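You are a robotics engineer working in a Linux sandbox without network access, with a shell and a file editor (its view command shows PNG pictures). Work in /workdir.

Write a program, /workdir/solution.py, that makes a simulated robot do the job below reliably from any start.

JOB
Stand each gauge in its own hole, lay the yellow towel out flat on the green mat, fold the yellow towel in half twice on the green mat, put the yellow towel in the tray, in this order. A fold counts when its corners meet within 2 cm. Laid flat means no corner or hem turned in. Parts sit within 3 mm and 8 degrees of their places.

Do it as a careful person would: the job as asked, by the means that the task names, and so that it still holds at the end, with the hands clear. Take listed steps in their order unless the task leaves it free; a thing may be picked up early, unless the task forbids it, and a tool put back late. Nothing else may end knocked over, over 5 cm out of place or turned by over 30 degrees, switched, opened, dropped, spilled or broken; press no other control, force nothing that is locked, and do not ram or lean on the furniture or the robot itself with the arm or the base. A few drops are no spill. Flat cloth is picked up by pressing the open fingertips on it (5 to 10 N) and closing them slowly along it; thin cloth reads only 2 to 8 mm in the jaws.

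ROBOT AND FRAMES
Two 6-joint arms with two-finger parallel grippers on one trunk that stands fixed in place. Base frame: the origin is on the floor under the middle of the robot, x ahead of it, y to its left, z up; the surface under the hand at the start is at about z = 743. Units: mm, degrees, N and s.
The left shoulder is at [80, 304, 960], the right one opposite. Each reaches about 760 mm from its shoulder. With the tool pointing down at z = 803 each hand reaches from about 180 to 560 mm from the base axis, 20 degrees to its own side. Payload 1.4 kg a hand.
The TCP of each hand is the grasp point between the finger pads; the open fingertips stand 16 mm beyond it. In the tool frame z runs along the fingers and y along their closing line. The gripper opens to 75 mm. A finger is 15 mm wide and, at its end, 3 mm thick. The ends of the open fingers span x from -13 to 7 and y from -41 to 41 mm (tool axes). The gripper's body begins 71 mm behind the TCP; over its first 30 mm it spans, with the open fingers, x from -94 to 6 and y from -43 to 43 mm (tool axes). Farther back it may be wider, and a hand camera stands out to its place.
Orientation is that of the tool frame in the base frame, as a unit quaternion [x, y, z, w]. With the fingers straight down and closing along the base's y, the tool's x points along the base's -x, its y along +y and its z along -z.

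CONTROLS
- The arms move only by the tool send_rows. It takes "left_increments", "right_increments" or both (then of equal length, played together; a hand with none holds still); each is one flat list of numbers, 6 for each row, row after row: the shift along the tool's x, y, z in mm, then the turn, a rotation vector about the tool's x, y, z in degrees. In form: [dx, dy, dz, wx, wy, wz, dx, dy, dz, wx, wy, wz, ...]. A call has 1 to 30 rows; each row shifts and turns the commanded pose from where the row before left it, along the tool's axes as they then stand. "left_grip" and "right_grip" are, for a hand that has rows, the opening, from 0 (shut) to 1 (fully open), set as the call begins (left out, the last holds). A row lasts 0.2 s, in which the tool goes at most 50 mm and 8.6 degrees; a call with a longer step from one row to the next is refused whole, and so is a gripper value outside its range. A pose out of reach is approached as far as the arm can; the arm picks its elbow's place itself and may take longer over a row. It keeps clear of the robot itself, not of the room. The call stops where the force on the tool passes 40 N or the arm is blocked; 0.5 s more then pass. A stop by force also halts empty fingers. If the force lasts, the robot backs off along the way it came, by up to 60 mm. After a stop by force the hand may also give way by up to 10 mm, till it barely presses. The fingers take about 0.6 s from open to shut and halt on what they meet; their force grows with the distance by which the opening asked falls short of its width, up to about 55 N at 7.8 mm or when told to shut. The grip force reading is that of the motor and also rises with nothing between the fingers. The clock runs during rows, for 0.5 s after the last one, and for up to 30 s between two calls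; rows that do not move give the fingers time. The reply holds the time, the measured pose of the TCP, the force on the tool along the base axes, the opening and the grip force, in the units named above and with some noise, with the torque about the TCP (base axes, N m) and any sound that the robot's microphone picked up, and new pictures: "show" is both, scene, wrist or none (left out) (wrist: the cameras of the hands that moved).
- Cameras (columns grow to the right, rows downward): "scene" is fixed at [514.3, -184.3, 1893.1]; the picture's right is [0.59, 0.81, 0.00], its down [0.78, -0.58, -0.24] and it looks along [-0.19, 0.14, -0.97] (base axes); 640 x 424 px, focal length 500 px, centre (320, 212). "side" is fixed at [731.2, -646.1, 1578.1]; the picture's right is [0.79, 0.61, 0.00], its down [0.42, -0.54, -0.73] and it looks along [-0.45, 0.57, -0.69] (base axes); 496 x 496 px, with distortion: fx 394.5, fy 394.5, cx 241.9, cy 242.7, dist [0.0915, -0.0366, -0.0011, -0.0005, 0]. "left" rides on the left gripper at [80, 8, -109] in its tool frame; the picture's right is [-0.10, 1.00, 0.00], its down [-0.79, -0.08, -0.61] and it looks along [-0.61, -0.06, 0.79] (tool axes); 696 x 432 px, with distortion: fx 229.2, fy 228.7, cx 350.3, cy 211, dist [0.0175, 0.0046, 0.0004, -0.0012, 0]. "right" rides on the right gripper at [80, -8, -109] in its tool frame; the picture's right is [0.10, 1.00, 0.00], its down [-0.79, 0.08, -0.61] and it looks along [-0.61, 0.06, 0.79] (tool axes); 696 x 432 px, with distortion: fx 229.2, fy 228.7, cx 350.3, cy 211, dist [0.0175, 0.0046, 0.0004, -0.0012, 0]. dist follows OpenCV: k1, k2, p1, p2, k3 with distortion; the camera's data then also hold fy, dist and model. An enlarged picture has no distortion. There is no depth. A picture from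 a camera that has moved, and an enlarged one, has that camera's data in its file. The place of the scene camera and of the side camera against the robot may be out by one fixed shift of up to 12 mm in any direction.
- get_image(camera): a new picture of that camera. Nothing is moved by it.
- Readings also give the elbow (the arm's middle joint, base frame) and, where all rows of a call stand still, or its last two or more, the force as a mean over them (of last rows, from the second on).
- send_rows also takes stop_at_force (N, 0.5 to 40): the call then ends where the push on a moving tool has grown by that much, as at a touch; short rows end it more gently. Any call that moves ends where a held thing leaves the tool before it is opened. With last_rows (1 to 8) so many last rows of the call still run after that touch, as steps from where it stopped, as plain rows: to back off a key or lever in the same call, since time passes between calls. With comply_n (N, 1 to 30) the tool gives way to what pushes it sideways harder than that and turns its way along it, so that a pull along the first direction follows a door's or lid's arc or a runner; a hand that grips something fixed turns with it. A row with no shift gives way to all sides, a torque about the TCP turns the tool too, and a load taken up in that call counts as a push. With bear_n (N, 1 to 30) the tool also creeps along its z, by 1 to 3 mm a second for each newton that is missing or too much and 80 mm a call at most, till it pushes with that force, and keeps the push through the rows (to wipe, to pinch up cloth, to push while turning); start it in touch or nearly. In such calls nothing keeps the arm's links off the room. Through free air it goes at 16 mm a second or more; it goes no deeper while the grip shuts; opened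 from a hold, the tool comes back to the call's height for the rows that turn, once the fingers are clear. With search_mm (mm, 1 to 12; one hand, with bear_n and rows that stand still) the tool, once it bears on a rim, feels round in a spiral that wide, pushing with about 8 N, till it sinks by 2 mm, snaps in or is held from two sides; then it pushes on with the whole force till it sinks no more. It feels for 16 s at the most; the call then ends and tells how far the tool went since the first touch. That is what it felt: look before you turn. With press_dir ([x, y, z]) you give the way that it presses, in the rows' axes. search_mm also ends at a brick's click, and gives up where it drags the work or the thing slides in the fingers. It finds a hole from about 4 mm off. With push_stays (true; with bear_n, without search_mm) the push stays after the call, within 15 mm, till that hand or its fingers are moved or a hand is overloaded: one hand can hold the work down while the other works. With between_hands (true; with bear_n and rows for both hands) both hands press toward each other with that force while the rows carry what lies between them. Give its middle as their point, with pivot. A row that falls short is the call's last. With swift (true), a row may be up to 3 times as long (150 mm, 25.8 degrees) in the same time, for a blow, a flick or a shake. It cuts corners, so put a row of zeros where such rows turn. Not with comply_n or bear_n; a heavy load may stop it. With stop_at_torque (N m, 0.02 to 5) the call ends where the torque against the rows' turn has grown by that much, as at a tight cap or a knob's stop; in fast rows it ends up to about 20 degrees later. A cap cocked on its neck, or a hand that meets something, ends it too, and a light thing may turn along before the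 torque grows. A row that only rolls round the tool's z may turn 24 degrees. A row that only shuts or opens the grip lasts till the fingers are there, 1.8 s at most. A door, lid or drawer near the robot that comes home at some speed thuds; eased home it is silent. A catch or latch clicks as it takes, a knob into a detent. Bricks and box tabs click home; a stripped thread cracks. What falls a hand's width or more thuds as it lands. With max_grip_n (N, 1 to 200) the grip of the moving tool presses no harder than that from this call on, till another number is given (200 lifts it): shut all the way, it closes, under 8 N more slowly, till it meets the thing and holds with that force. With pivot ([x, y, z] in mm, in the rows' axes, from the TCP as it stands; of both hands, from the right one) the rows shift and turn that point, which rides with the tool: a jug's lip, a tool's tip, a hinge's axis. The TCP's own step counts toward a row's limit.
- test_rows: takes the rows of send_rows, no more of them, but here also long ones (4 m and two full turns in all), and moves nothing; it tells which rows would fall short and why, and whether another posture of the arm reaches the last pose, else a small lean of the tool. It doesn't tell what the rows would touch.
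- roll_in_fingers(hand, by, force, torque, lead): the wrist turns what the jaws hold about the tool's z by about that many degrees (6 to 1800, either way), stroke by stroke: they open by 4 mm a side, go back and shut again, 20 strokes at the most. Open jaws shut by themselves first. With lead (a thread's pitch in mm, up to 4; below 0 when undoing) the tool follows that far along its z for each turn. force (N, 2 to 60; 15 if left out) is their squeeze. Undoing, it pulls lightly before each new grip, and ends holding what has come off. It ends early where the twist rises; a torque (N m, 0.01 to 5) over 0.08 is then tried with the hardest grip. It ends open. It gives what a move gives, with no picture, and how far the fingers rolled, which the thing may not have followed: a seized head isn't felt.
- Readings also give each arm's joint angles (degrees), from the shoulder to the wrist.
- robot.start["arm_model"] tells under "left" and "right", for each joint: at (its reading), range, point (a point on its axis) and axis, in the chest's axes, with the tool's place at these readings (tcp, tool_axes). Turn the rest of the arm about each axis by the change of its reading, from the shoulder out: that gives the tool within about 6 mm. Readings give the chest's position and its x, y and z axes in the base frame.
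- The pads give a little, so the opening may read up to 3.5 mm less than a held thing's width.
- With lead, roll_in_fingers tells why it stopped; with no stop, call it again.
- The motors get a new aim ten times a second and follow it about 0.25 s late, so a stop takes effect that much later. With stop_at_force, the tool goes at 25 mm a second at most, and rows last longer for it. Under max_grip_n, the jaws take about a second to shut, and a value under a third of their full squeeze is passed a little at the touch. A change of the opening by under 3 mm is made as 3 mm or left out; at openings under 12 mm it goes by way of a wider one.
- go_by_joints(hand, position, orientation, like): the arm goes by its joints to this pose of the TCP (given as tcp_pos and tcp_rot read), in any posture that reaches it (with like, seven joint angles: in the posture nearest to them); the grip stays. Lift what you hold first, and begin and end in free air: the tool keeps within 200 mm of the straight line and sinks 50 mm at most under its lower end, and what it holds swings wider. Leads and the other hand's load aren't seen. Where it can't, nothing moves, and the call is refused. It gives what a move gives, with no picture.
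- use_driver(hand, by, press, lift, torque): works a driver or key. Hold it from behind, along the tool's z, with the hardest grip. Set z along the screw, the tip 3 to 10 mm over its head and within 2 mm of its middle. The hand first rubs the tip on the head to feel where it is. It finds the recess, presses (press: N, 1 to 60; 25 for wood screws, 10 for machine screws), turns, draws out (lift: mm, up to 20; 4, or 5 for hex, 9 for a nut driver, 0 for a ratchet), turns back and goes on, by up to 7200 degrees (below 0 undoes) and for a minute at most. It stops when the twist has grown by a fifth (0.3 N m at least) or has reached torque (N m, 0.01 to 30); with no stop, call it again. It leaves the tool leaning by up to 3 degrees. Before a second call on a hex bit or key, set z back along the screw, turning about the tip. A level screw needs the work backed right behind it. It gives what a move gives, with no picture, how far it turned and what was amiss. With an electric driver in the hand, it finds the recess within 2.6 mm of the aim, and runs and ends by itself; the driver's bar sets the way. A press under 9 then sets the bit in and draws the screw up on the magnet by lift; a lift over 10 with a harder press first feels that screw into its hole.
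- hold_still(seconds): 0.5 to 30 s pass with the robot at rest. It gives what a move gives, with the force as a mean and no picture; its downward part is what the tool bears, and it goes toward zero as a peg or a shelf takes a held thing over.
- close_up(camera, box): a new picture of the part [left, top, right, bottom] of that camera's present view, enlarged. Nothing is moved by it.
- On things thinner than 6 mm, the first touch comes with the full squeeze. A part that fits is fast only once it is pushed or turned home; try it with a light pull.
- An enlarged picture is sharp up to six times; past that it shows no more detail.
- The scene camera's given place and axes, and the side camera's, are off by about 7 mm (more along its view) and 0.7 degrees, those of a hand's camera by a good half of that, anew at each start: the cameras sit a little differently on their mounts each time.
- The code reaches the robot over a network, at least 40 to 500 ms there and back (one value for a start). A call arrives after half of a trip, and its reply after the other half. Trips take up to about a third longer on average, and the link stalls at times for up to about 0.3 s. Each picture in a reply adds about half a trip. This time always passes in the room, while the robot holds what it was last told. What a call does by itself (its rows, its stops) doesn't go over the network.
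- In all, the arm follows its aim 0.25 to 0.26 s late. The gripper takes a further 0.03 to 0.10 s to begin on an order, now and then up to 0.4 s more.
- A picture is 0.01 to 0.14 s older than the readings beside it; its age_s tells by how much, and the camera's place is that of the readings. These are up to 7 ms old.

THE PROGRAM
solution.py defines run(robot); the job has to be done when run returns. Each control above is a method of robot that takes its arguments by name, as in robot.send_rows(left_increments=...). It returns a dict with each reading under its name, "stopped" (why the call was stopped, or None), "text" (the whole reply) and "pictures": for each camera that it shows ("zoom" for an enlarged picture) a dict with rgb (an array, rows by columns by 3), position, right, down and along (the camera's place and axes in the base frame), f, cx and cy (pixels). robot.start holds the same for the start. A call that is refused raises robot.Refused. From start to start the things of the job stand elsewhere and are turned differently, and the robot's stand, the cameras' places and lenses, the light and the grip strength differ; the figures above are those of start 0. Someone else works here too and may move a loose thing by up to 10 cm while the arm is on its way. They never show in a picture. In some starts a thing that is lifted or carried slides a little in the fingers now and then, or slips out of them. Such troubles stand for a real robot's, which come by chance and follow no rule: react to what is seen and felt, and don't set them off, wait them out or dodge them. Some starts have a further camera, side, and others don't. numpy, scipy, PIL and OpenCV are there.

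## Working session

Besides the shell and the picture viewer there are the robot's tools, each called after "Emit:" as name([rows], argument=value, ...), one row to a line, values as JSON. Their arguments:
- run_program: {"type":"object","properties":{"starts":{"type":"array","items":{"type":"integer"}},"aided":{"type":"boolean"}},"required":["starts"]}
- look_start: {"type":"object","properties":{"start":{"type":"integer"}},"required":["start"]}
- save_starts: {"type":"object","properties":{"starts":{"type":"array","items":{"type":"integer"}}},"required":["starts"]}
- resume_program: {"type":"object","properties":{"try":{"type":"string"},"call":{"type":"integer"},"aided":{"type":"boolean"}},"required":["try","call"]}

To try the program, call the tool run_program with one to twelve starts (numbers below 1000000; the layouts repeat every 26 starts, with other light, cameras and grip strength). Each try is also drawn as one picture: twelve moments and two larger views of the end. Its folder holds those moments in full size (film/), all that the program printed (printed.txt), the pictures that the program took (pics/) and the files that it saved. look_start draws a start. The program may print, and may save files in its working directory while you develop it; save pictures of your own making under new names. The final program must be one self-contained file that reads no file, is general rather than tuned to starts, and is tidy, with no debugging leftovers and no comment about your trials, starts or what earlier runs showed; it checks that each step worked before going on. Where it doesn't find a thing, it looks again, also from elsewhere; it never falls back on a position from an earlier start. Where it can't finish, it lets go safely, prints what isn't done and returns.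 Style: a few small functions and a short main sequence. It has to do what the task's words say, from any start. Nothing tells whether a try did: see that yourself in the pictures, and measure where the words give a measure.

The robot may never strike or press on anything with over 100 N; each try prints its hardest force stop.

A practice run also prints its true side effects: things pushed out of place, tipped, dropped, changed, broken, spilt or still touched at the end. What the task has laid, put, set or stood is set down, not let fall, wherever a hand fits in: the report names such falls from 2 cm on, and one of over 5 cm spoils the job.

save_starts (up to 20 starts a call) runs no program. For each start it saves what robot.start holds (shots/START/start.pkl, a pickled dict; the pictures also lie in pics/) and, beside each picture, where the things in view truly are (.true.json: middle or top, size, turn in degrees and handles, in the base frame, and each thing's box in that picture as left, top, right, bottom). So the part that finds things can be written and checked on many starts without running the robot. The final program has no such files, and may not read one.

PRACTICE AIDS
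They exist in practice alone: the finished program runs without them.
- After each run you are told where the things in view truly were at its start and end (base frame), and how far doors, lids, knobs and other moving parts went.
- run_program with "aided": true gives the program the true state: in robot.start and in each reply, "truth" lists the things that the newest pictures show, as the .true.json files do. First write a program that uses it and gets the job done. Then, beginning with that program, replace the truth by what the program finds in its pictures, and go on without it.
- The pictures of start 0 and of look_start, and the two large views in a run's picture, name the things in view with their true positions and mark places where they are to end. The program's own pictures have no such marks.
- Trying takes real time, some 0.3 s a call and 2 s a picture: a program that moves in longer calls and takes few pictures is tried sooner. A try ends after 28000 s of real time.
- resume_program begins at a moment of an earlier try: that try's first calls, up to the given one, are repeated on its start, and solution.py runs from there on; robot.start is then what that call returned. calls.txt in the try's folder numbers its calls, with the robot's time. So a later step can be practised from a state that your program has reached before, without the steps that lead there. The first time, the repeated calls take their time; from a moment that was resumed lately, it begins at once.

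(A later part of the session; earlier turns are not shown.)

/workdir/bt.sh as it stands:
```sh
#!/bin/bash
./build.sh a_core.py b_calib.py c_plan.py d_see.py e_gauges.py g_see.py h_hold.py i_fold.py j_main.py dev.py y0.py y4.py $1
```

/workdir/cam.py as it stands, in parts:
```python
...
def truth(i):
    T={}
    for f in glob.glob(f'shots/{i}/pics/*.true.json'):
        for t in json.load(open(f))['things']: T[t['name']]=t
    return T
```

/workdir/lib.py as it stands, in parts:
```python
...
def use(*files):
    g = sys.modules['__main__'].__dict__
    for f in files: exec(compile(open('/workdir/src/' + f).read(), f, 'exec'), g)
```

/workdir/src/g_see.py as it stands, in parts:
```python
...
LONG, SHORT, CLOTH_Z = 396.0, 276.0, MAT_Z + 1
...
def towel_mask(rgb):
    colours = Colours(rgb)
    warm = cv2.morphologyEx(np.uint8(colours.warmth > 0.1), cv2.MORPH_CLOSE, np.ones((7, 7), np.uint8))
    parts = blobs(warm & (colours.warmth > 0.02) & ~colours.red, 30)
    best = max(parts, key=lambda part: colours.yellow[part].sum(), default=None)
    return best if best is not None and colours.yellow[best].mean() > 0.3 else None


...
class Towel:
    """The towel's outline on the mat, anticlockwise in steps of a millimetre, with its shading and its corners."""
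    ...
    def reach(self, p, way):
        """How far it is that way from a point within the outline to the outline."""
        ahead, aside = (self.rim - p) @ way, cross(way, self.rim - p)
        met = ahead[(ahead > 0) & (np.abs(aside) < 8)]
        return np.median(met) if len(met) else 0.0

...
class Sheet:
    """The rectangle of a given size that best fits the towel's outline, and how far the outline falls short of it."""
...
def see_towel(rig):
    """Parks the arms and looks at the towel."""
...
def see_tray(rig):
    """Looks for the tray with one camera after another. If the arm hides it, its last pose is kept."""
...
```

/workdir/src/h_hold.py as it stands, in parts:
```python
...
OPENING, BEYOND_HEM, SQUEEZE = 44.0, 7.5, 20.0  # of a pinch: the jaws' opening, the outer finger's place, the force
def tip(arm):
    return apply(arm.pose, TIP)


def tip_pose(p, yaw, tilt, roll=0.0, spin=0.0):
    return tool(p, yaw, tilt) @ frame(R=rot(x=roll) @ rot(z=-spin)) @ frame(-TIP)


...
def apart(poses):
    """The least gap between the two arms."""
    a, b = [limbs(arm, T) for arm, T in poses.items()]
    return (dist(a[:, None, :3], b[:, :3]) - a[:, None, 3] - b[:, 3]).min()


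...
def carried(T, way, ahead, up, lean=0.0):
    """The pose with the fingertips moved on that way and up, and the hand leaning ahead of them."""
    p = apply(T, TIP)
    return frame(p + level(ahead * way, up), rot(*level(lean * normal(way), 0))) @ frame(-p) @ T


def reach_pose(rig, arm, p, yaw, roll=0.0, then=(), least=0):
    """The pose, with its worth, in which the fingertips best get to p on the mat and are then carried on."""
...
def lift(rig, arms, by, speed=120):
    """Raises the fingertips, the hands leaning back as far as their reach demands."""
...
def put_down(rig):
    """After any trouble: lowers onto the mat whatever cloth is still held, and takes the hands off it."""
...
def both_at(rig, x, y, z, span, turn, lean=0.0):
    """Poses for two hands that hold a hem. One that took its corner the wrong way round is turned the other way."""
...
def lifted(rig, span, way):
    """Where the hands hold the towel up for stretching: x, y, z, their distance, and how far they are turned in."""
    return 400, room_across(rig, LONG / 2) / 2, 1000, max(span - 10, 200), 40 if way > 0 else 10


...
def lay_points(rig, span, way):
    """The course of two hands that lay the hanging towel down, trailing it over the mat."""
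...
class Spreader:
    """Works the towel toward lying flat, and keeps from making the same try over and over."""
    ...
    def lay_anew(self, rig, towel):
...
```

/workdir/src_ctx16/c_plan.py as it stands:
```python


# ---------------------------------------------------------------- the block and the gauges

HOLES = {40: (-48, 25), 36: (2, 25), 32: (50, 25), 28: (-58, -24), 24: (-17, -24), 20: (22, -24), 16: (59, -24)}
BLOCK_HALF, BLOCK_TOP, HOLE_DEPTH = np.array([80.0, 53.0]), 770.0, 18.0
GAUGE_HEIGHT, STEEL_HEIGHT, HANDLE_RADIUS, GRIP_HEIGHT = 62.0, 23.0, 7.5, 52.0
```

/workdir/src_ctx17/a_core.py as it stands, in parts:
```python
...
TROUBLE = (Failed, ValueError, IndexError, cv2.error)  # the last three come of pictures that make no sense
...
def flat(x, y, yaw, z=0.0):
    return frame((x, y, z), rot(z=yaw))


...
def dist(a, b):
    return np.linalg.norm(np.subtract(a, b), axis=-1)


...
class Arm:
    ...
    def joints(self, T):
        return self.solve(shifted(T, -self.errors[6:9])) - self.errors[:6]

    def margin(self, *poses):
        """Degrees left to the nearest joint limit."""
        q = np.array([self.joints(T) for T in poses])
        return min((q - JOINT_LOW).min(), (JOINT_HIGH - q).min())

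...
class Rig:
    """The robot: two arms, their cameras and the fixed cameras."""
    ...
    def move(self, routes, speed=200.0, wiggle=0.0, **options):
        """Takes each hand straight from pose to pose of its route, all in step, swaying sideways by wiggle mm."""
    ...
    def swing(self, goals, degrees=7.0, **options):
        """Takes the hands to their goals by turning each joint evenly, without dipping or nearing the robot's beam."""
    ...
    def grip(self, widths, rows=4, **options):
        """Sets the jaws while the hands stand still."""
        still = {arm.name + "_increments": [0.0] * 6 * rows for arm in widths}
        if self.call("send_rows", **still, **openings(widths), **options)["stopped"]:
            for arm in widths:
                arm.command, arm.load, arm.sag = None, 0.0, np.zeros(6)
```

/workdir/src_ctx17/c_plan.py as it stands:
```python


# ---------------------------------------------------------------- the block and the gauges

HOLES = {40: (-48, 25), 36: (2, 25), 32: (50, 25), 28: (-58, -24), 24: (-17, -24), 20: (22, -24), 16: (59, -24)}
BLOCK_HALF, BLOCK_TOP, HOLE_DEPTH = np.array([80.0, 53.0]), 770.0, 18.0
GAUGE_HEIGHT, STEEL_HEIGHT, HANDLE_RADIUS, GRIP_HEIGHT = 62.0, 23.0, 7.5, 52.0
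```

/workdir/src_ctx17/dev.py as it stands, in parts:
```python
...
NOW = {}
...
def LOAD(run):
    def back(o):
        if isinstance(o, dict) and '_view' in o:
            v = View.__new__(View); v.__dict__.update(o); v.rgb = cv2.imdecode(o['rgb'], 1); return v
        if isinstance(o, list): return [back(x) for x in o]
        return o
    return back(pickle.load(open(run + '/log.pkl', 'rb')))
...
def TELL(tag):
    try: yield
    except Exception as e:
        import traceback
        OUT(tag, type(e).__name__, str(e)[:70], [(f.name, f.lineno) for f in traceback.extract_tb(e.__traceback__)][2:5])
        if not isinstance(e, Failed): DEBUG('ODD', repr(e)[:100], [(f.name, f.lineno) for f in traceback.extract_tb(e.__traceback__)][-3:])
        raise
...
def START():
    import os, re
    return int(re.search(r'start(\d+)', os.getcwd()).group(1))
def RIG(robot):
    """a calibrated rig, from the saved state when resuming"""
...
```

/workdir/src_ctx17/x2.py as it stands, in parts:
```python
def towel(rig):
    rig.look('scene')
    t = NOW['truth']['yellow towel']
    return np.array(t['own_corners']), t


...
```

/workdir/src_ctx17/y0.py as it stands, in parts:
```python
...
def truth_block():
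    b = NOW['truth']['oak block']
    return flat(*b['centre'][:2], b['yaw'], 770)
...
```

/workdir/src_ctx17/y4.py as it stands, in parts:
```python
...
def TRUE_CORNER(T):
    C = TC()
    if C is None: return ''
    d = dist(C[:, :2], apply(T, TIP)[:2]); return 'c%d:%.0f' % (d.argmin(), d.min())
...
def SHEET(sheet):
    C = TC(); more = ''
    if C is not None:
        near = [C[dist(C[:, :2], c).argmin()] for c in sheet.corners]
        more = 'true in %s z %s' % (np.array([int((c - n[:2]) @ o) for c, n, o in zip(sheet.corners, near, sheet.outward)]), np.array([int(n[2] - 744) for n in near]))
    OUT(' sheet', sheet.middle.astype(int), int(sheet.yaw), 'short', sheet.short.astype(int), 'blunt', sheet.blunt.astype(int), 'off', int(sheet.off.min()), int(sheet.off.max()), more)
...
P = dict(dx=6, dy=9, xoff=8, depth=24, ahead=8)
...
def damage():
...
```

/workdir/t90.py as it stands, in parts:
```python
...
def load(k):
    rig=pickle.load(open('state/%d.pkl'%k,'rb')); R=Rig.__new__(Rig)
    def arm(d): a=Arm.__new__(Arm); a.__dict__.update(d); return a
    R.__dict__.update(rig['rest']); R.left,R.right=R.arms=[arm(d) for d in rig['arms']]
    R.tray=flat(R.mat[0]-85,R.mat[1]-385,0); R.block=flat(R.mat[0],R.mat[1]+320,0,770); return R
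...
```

```bash
cd /workdir && ls -lt --time-style=+%H:%M src/*.py | awk '{print $6,$7,$5}' | tr '\n' ';' | cut -c1-2500; echo; grep -h '"""' src/[xyz]*.py h_hold_ctx15.txt 2>/dev/null | sort -u | cut -c1-170 | head -60; grep -E "END" runs/127_start{17,21,4,10}/out.txt; grep -E " tray " runs/127_start17/out.txt | tail -3
```

```text
03:16 src/j_main.py 2139;03:16 src/z9.py 524;03:15 src/e_gauges.py 25154;03:15 src/h_hold.py 20350;03:15 src/i_fold.py 11004;03:15 src/g_see.py 8391;03:04 src/dev.py 4158;02:08 src/z0.py 54;02:08 src/a_core.py 21195;02:07 src/b_calib.py 6489;01:26 src/z8.py 211;00:47 src/z32.py 3645;00:15 src/y4.py 3707;23:50 src/z31.py 3808;23:37 src/z30.py 3310;23:24 src/z29.py 465;23:08 src/z28.py 2618;22:55 src/z27.py 1828;21:57 src/z25.py 5774;21:47 src/z26.py 2509;21:15 src/z24.py 4606;21:10 src/z23.py 3772;20:59 src/z22.py 3295;20:49 src/z21.py 5255;20:17 src/z20.py 2910;19:57 src/z19.py 2576;19:46 src/z18.py 1313;19:21 src/z17.py 308;18:47 src/z15.py 3826;18:25 src/z16.py 2032;18:01 src/z14.py 2976;17:47 src/z13.py 1618;17:40 src/z12.py 3351;17:00 src/z11.py 2158;16:12 src/z10.py 2414;15:58 src/z7.py 274;14:56 src/w5.py 2458;14:54 src/f_towel.py 13425;14:51 src/z6.py 658;14:46 src/w4.py 3301;14:42 src/w3.py 5283;14:37 src/w2.py 1473;14:03 src/z5.py 188;14:01 src/w1.py 1037;13:46 src/w0.py 3270;13:09 src/y0.py 1378;13:09 src/d_see.py 8631;11:35 src/c_plan.py 359;11:31 src/z4.py 773;11:14 src/z3.py 125;11:06 src/z2.py 701;11:03 src/z1.py 1559;10:43 src/y2.py 5443;10:32 src/y3.py 1061;09:56 src/y1.py 3631;09:44 src/x6.py 408;09:39 src/x5.py 1730;09:34 src/x4.py 2222;09:13 src/x3.py 797;09:06 src/x2.py 2294;09:02 src/x1.py 1387;

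        """A towel that is nearly flat is turned over, and then its corners are opened for as long as that helps."""
        """Lays the towel down anew: by two corners if such show, else by one."""
    """After any trouble: lowers onto the mat whatever cloth is still held, and takes the hands off it."""
    """Balls that cover the hand and the forearm at this pose."""
    """Brings the open fingertips close over the cloth, and makes sure that it is still there."""
    """How well the towel is likely to hang open from two corners: best from the ends of a long hem that lie clean."""
    """Lets the towel hang from one hand and lays it down across the mat."""
    """Lifts the towel and draws the hands apart till it holds them back. Gives their distance then."""
    """Of the routes, each (arm, poses), the key of the first that is taken with ease, else of the best."""
    """Poses for a pinch at the hem, the outer finger a little lower and beyond it; each with its worth."""
    """Presses the open fingertips on the cloth and gathers it into the jaws."""
    """Pushes open a corner that lies turned over on top. Its crease would keep it standing up, so it is then bent
    """Sets the fingertips on the mat, or on the cloth that lies there."""
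    """Shuts the jaws, and waits till they have come to rest on the cloth."""
    """Stretches the towel between the hands and lays it down."""
    """Takes the far corners and lays the towel on its other face, so that what was tucked under comes on top."""
    """The best pose for one hand to take a corner, or else any part of the outline."""
    """The best two corners to take: the hands' poses, and the way to trail the towel (1 is away from the robot)."""
    """The course of two hands that lay the hanging towel down, trailing it over the mat."""
    """The least gap between the two arms."""
    """The pose of the strip's far corner on its open side, as the hand's camera sees it near the guess."""
    """The pose with the fingertips at p and the least tilt that the arm takes with ease."""
    """The pose with the fingertips moved on that way and up, and the hand leaning ahead of them."""
    """The pose, with its worth, in which the fingertips best get to p on the mat and are then carried on."""
    """The poses in which a lower fingertip passes out over a corner like a chisel, and that of the hand which holds
    """The robot's beam, the block with its gauges, and the tray's walls."""
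    """The y nearest to the robot's middle at which cloth of this half width lies on the mat, clear of the block."""
    """Where the hands hold the towel up for stretching: x, y, z, their distance, and how far they are turned in."""
    """Whether the arms keep clear of each other when they swing from these poses to those."""
    """Whether the towel lies on the mat with its long hems across, within reach for folding."""
    """Works the towel toward lying flat, and keeps from making the same try over and over."""
    """ends: {arm: final tip point}"""
    """fingertips (or the lower one) at p; the hand leans back from way by lean"""
    """way points out of the fold"""
    the other way between the jaws."""
    the towel down behind it."""
runs/127_start17/out.txt:[410 734s] END [-87.4 217. ] [ 89.4 443.4]
runs/127_start17/out.txt:[428 769s] END [ -48.9 -118.8] [96.2 85.4]
runs/127_start21/out.txt:[207 440s] END [-146.3  227.8] [ 38.  448.9]
runs/127_start21/out.txt:[225 474s] END [ -96.1 -105.9] [54.3 88.7]
runs/127_start4/out.txt:[187 406s] END [-148.7  212.7] [ 36.7 435.4]
runs/127_start4/out.txt:[205 439s] END [-109.2 -116.1] [41.2 89. ]
runs/127_start10/out.txt:[377 867s] END [-89.4 210.7] [ 94.3 438.1]
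runs/127_start10/out.txt:[395 903s] END [ -46.4 -113.3] [97. 84.]
[393 698s] tray scene 0.39 [ 370.7 -384.2] 0.0 err [0.7 0.8]
[410 734s] tray scene 0.37 [ 370.7 -384.2] 0.0 err [0.7 0.8]
[428 769s] tray scene 0.64 [ 370.7 -386.2] 0.0 err [ 0.7 -1.2]
```

```bash
cd /workdir && grep -ho "P\[['\"][a-z_0-9]*['\"]\]\|P\.get(['\"][a-z_0-9]*\|q\[['\"][a-z_0-9]*\|q\.get(['\"][a-z_0-9]*" src/z1*.py src/z2*.py src/z3*.py src/w*.py | sed "s/.*['\"]\([a-z_0-9][a-z_0-9]*\).*/\1/" | sort | uniq -c | tr '\n' ' ' | tr -s ' '; echo; grep -h "^def " src/z1?.py src/z2?.py src/z3?.py src/w?.py src/f_towel.py | cut -c5-60 | sort -u | tr '\n' ';'; cat s7.py | head -30
```

```text
 2 aside 5 beyond 1 close 3 depth 1 dlean 5 do 3 drag 1 endlean 2 extra 3 film 1 first 1 flip 5 force 13 gap 2 hard 1 high 1 inset 1 insets 1 iron 1 lays 3 lead 8 lean 1 less 4 low 7 m 2 mid 1 more 1 n 4 op 8 opening 1 ops 1 out 3 over 3 pin 2 pre 1 press 1 push 2 r0 2 r1 3 roll 1 roll2 2 short 9 side 1 slant 5 slide 4 speed 1 steps 1 tilt 1 tray 3 up 1 wide 1 xoff 1 yaw 6 z 
ENDS(rig, tag, p, way):;M(tag, rig):;MEET(pairs):;POP():;angle_between(a, b):;apart(poses):;at_fold(p, way, up, lean):;away(rig):;best_pose(arm, p, yaws, tilts=(0, 5, 10, 15, 20, 25, 30,;both_along(rig, points):;both_at(rig, x, y, z, span, turn):;carry_over(rig, hems, way, length, opening=40, gap=5, lo;carry_over(rig, hems, way, length, opening=44, gap=6, lo;clamp_end(rig, towel):;close_softly(rig, poses, opening):;corner_poses(rig, arm, corner):;corner_view(rig, arm, p, tag):;course(end, way, hang, last):;cross(a, b):;crossing(a, b):;damage():;drag(rig, towel):;drag_by_one(rig, towel):;drag_to_tray(rig, towel, P):;edge_pose(arm, corner, inward, inset=16):;first(option):;fit_line(points):;flap(corner):;flap2(arm, corner, depth):;flap2(arm, corner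, depth, tilt):;flip_poses(rig, point, lean):;fold(rig, spots, along, hang, start, way, opening=64, fo;fold1(rig, towel):;fold2(rig, towel):;folds(rig, towel):;glide(rig, arm, T, speed=50):;glide(rig, arm, route, speed=40):;hold(arm, p, yaw, least=0):;holding(arm, p, yaw, least=0):;iron(rig, arm, p, way, roll, force):;iron(rig, at, out, to):;lay(rig, end, way, last, edge, w0):;lay_by_two(rig, way):;lay_out(rig):;leaning(p, way, up, lean, opening=None):;leaning(p, way, up, lean, opening=None, tilt=0):;level_press(rig, poses, opening, force):;lift(rig, arms, by=40):;lifted(rig, span, way):;limbs(arm, T):;low(arm, gap): return apply(arm.pose, (3, -gap / 2 - 3, ;main(robot):;normal(v):;oblique(rig, sheet):;pair_worth(towel, a, b):;passes(start, end):;pinch(rig, corners, opening=44, inset=16, roll=3, force=;pinch(rig, poses, opening):;pinch_poses(rig, arm, p, inward, turns=(0, 15, -15, 30, ;plan_pair(rig, towel):;press(rig, poses, opening, force):;press(rig, poses, opening, force=7):;put_in_tray(rig, tray, towel, inward, length, opening, b;quad(towel):;reach_poses(rig, arm, stops, yaws, roll=0.0):;rehang(rig, towel):;rehang(rig, towel, end_y=None, rim=0):;release(rig, arms):;ridge(rig, spots, opening=64, force=9):;ridge_poses(rig, spots, along):;rolled(T, inward, by):;scoop(rig, towel):;see_corner(rig, arm, guess):;see_towel(rig):;side_look(rig, p, hang):;slide(rig, a, b, force=4.0):;slide(rig, arm, a, b, force=4.0, opening=10):;smooth(rig, rounds=8):;snap(rig, arm, tag, side=0):;snap(rig, towel, arm, tag):;spatula(p, way, elevation, opening):;spatula(p, way, elevation, opening=GAP):;stretch(rig, way):;sweep(rig, towel):;tip(arm):;tip_pose(p, yaw, tilt):;tip_pose(p, yaw, tilt, roll=0.0):;tipview(rig, arm, tag='tip', r=30):;towel(rig, tag='top'):;towel_mask(rgb):;trial(rig, arm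, name):;turn_over(rig, towel):;turn_over(rig, towel, sheet):;wipe(rig, towel, at, out):;yaw_of(T):;import lib,sys,glob,numpy as np,cv2
lib.use('a_core.py','b_calib.py','c_plan.py','d_see.py','e_gauges.py','g_see.py','h_hold.py','i_fold.py','j_main.py','dev.py','y0.py','y4.py')
run=sys.argv[1]; ims=[]; S=int(sys.argv[3]) if len(sys.argv)>3 else 380
for s,k in eval(sys.argv[2]):
    L=[e for e in LOAD('runs/%s_start%d'%(run,s)) if e[0]=='towel']; v=L[k][2][0]; C=np.array(L[k][3]['yellow towel']['own_corners'])
    c=(C.min(0)+C.max(0))[:2]/2; h=250
    im=v.from_above(v.rgb,c,h,744,2*h/S)
    im=np.ascontiguousarray(im.transpose(1,0,2)[::-1,::-1,::-1])
    for i,p in enumerate(C):
        q=(int(S-(p[1]-c[1]+h)*S/2/h),int(S-(p[0]-c[0]+h)*S/2/h)); cv2.circle(im,q,2,(255,0,0),-1); cv2.putText(im,'%d z%d'%(i,p[2]-744),(q[0]-20,q[1]-6),0,0.4,(255,255,255))
    cv2.putText(im,'%d:%d'%(s,k),(5,15),0,0.5,(0,0,255),2); ims.append(im)
n=4
while len(ims)%n: ims.append(ims[0]*0)
cv2.imwrite('v/a.png',np.vstack([np.hstack(ims[i:i+n]) for i in range(0,len(ims),n)]))
```

```bash
cd /workdir && cat > src/z33.py <<'EOF'

def turn_by_hem(rig, towel, sheet):
    poses, back = {}, np.array([-1.0, 0.0])
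    for arm in rig.arms:
        p = sheet.middle + arm.side * (LONG / 2 - P['inset']) * sheet.axes[1]
        hem = p + towel.reach(p, sheet.axes[0]) * sheet.axes[0]
        options = []
        for turn in (0, 10, 20, 30, 40):
            worth, T = reach_pose(rig, arm, hem - (OPENING / 2 - P['beyond']) * sheet.axes[0], sheet.yaw - arm.side * (90 - turn), 3.0 * arm.side)
            options.append((worth - turn / 5, worth, turn, T))
        _, worth, turn, poses[arm] = max(options, key=first)
        OUT(' hem', arm.name, hem, worth, turn, int(np.degrees(np.arccos(-poses[arm][2, 2]))))
        if worth < -7: return False
        arm.wrong_way = 0
    OUT('TURN', [TRUE_CORNER(T) for T in poses.values()], damage())
    pinch(rig, towel, poses)
    span = dist(tip(rig.left), tip(rig.right)) + 3
    lift(rig, poses, 45, 80)
    rig.swing(both_at(rig, *lifted(rig, span, 1)), degrees=6, pressing=True)
    points = lay_points(rig, 370, -1)
    def hands(k, x, y, z):
        return {arm: max((carried(tip_pose((x, y + arm.side * span / 2, z), -arm.side * min(45 + 8 * k, 90), tilt), back, 0, 0, P['lean'] * (k / 10) ** 2) for tilt in range(0, 95, 5)), key=lambda T: min(arm.margin(T), 7)) for arm in rig.arms}
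    route = [hands(k, x + 335 - points[-1][0], y, z) for k, (x, y, z, _, _) in enumerate(points)]
    OUT(' margins', [np.array([arm.margin(r[arm]) for r in route]).astype(int) for arm in rig.arms], int(apart(route[-1])))
    rig.swing(route[0], degrees=6, pressing=True)
    side_look(rig, np.array([600, points[0][1]]), 290, 210)
    rig.move({arm: [r[arm] for r in route[1:]] for arm in rig.arms}, 130, pressing=True)
    OUT(' laid', [a.width for a in rig.arms])
    side_look(rig, np.array([350, points[0][1]]), 40, 210)
    rig.grip(dict.fromkeys(rig.arms, 22), 1)
    rig.move({arm: [carried(arm.pose, back, 40, *step) for step in ((0, 0), (60, -15))] for arm in rig.arms}, 80, rest=0)
    return True


def main(robot):
    s = START(); k = [4, 18, 25, 9, 21, 14, 20, 8, 5, 13, 24, 19].index(s)
    P.update(inset=(40, 65, 95)[k % 3], beyond=(7.5, 14)[k // 6], lean=40); OUT(P)
    rig = RIG(robot); rig.block = truth_block(); rig.tray = None
    see_tray(rig); sp = Spreader(); n = 0
    while True:
        with suppress(*TROUBLE):
          with TELL('TROUBLE'):
            put_down(rig); towel = see_towel(rig); sheet = Sheet(towel, (SHORT, LONG))
            if towel.open > 0.8: SHEET(sheet)
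            if NOW['reply']['time'] > 370 or n == 4: return
            if towel.open > 0.8 and abs(sheet.yaw) < 20 and np.abs(sheet.off).max() < 60 and turn_by_hem(rig, towel, sheet): n += 1
            else: sp.lay_anew(rig, towel)
EOF
cat > w7.py <<'EOF'
import lib,pickle,numpy as np,cv2,time
lib.use('a_core.py','b_calib.py','c_plan.py','d_see.py','e_gauges.py','g_see.py','h_hold.py','i_fold.py','j_main.py','dev.py','y0.py','y4.py','z33.py')
def OUT(*a): print(*a)
class Fake:
    def __init__(s,n): s.start=pickle.load(open('shots/%d/start.pkl'%n,'rb'))
def rig_of(n,truth):
    rig=Rig(Fake(n)); st=pickle.load(open('state/%d.pkl'%n,'rb')); rig.mat=st['rest']['mat']; NOW['truth']=truth; rig.block=truth_block()
    t=truth['tray']; rig.tray=flat(*t.get('top',t.get('centre'))[:2],(t['yaw']+45)%90-45)
    rig.swing=rig.move=rig.grip=lambda *a,**k: None
    return rig
def pinch(rig,towel,poses):
    for a,T in poses.items(): a.q=a.joints(T)
    print('apart',int(apart(poses)))
def side_look(*a): pass
for n,inset in ((4,40),(4,95),(25,65),(21,65),(20,65),(9,95)):
    L=[e for e in LOAD('runs/127_start%d'%n) if e[0]=='towel' and e[3]['yellow towel']['lies_open']>0.9]; e=L[0]
    rig=rig_of(n,e[3]); v=e[2][0]; tw=Towel('scene',v,towel_mask(v.rgb)); P.update(inset=inset,beyond=7.5,lean=40); print(n,inset); turn_by_hem(rig,tw,Sheet(tw,(SHORT,LONG)))
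EOF
python3 w7.py 2>&1 | grep -v TURN | cut -c1-170
```

```text
4 40
 hem left [585.4  95.1] 1.0 0 50
 hem right [ 579.9 -220.9] 3.638007006411499 0 20
apart 264
 LAY 370 249.0 -1 -86.07727222482242
 margins [array([10,  8, 19,  7, 15, 21, 38, 52, 57, 46, 38]), array([18, 19,  9,  8, 18, 34, 42, 43, 29, 15,  4])] 117
 laid [74.9, 74.9]
4 95
 hem left [586.4  40.1] 0.5 0 55
 hem right [ 581.8 -165.9] 2.5018616213229947 0 30
apart 183
 LAY 370 249.0 -1 -86.07727222482242
 margins [array([16, 13, 21, 19,  9,  8, 30, 45, 59, 58, 50]), array([20, 21,  9, 13, 15, 32, 47, 50, 35, 23, 13])] 9
 laid [74.9, 74.9]
25 65
 hem left [563.  111.7] 3.5 0 25
 hem right [ 549.2 -154. ] 5.5 0 5
apart 114
 LAY 370 249.0 -1 -34.85047487251745
 margins [array([15, 14, 10, 15, 11, 25, 40, 55, 51, 40, 32]), array([20, 21,  7, 12, 13, 31, 46, 52, 38, 26, 17])] 71
 laid [75.1, 75.1]
21 65
 hem left [327.8  95.1] 6.0 0 3
 hem right [593.8  93.7] -97.52481631342565 0 3
20 65
 hem left [ 596.2 -181.4] -154.94747439874135 0 3
9 95
 hem left [348.7  85.9] 6.0 0 3
 hem right [554.6  77.1] -62.78060245470779 0 3
```

```bash
cd /workdir && sed -i 's/(40, 65, 95)/(38, 58, 82)/' src/z33.py && ./bt.sh z33.py
```

```text
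(no output)
```

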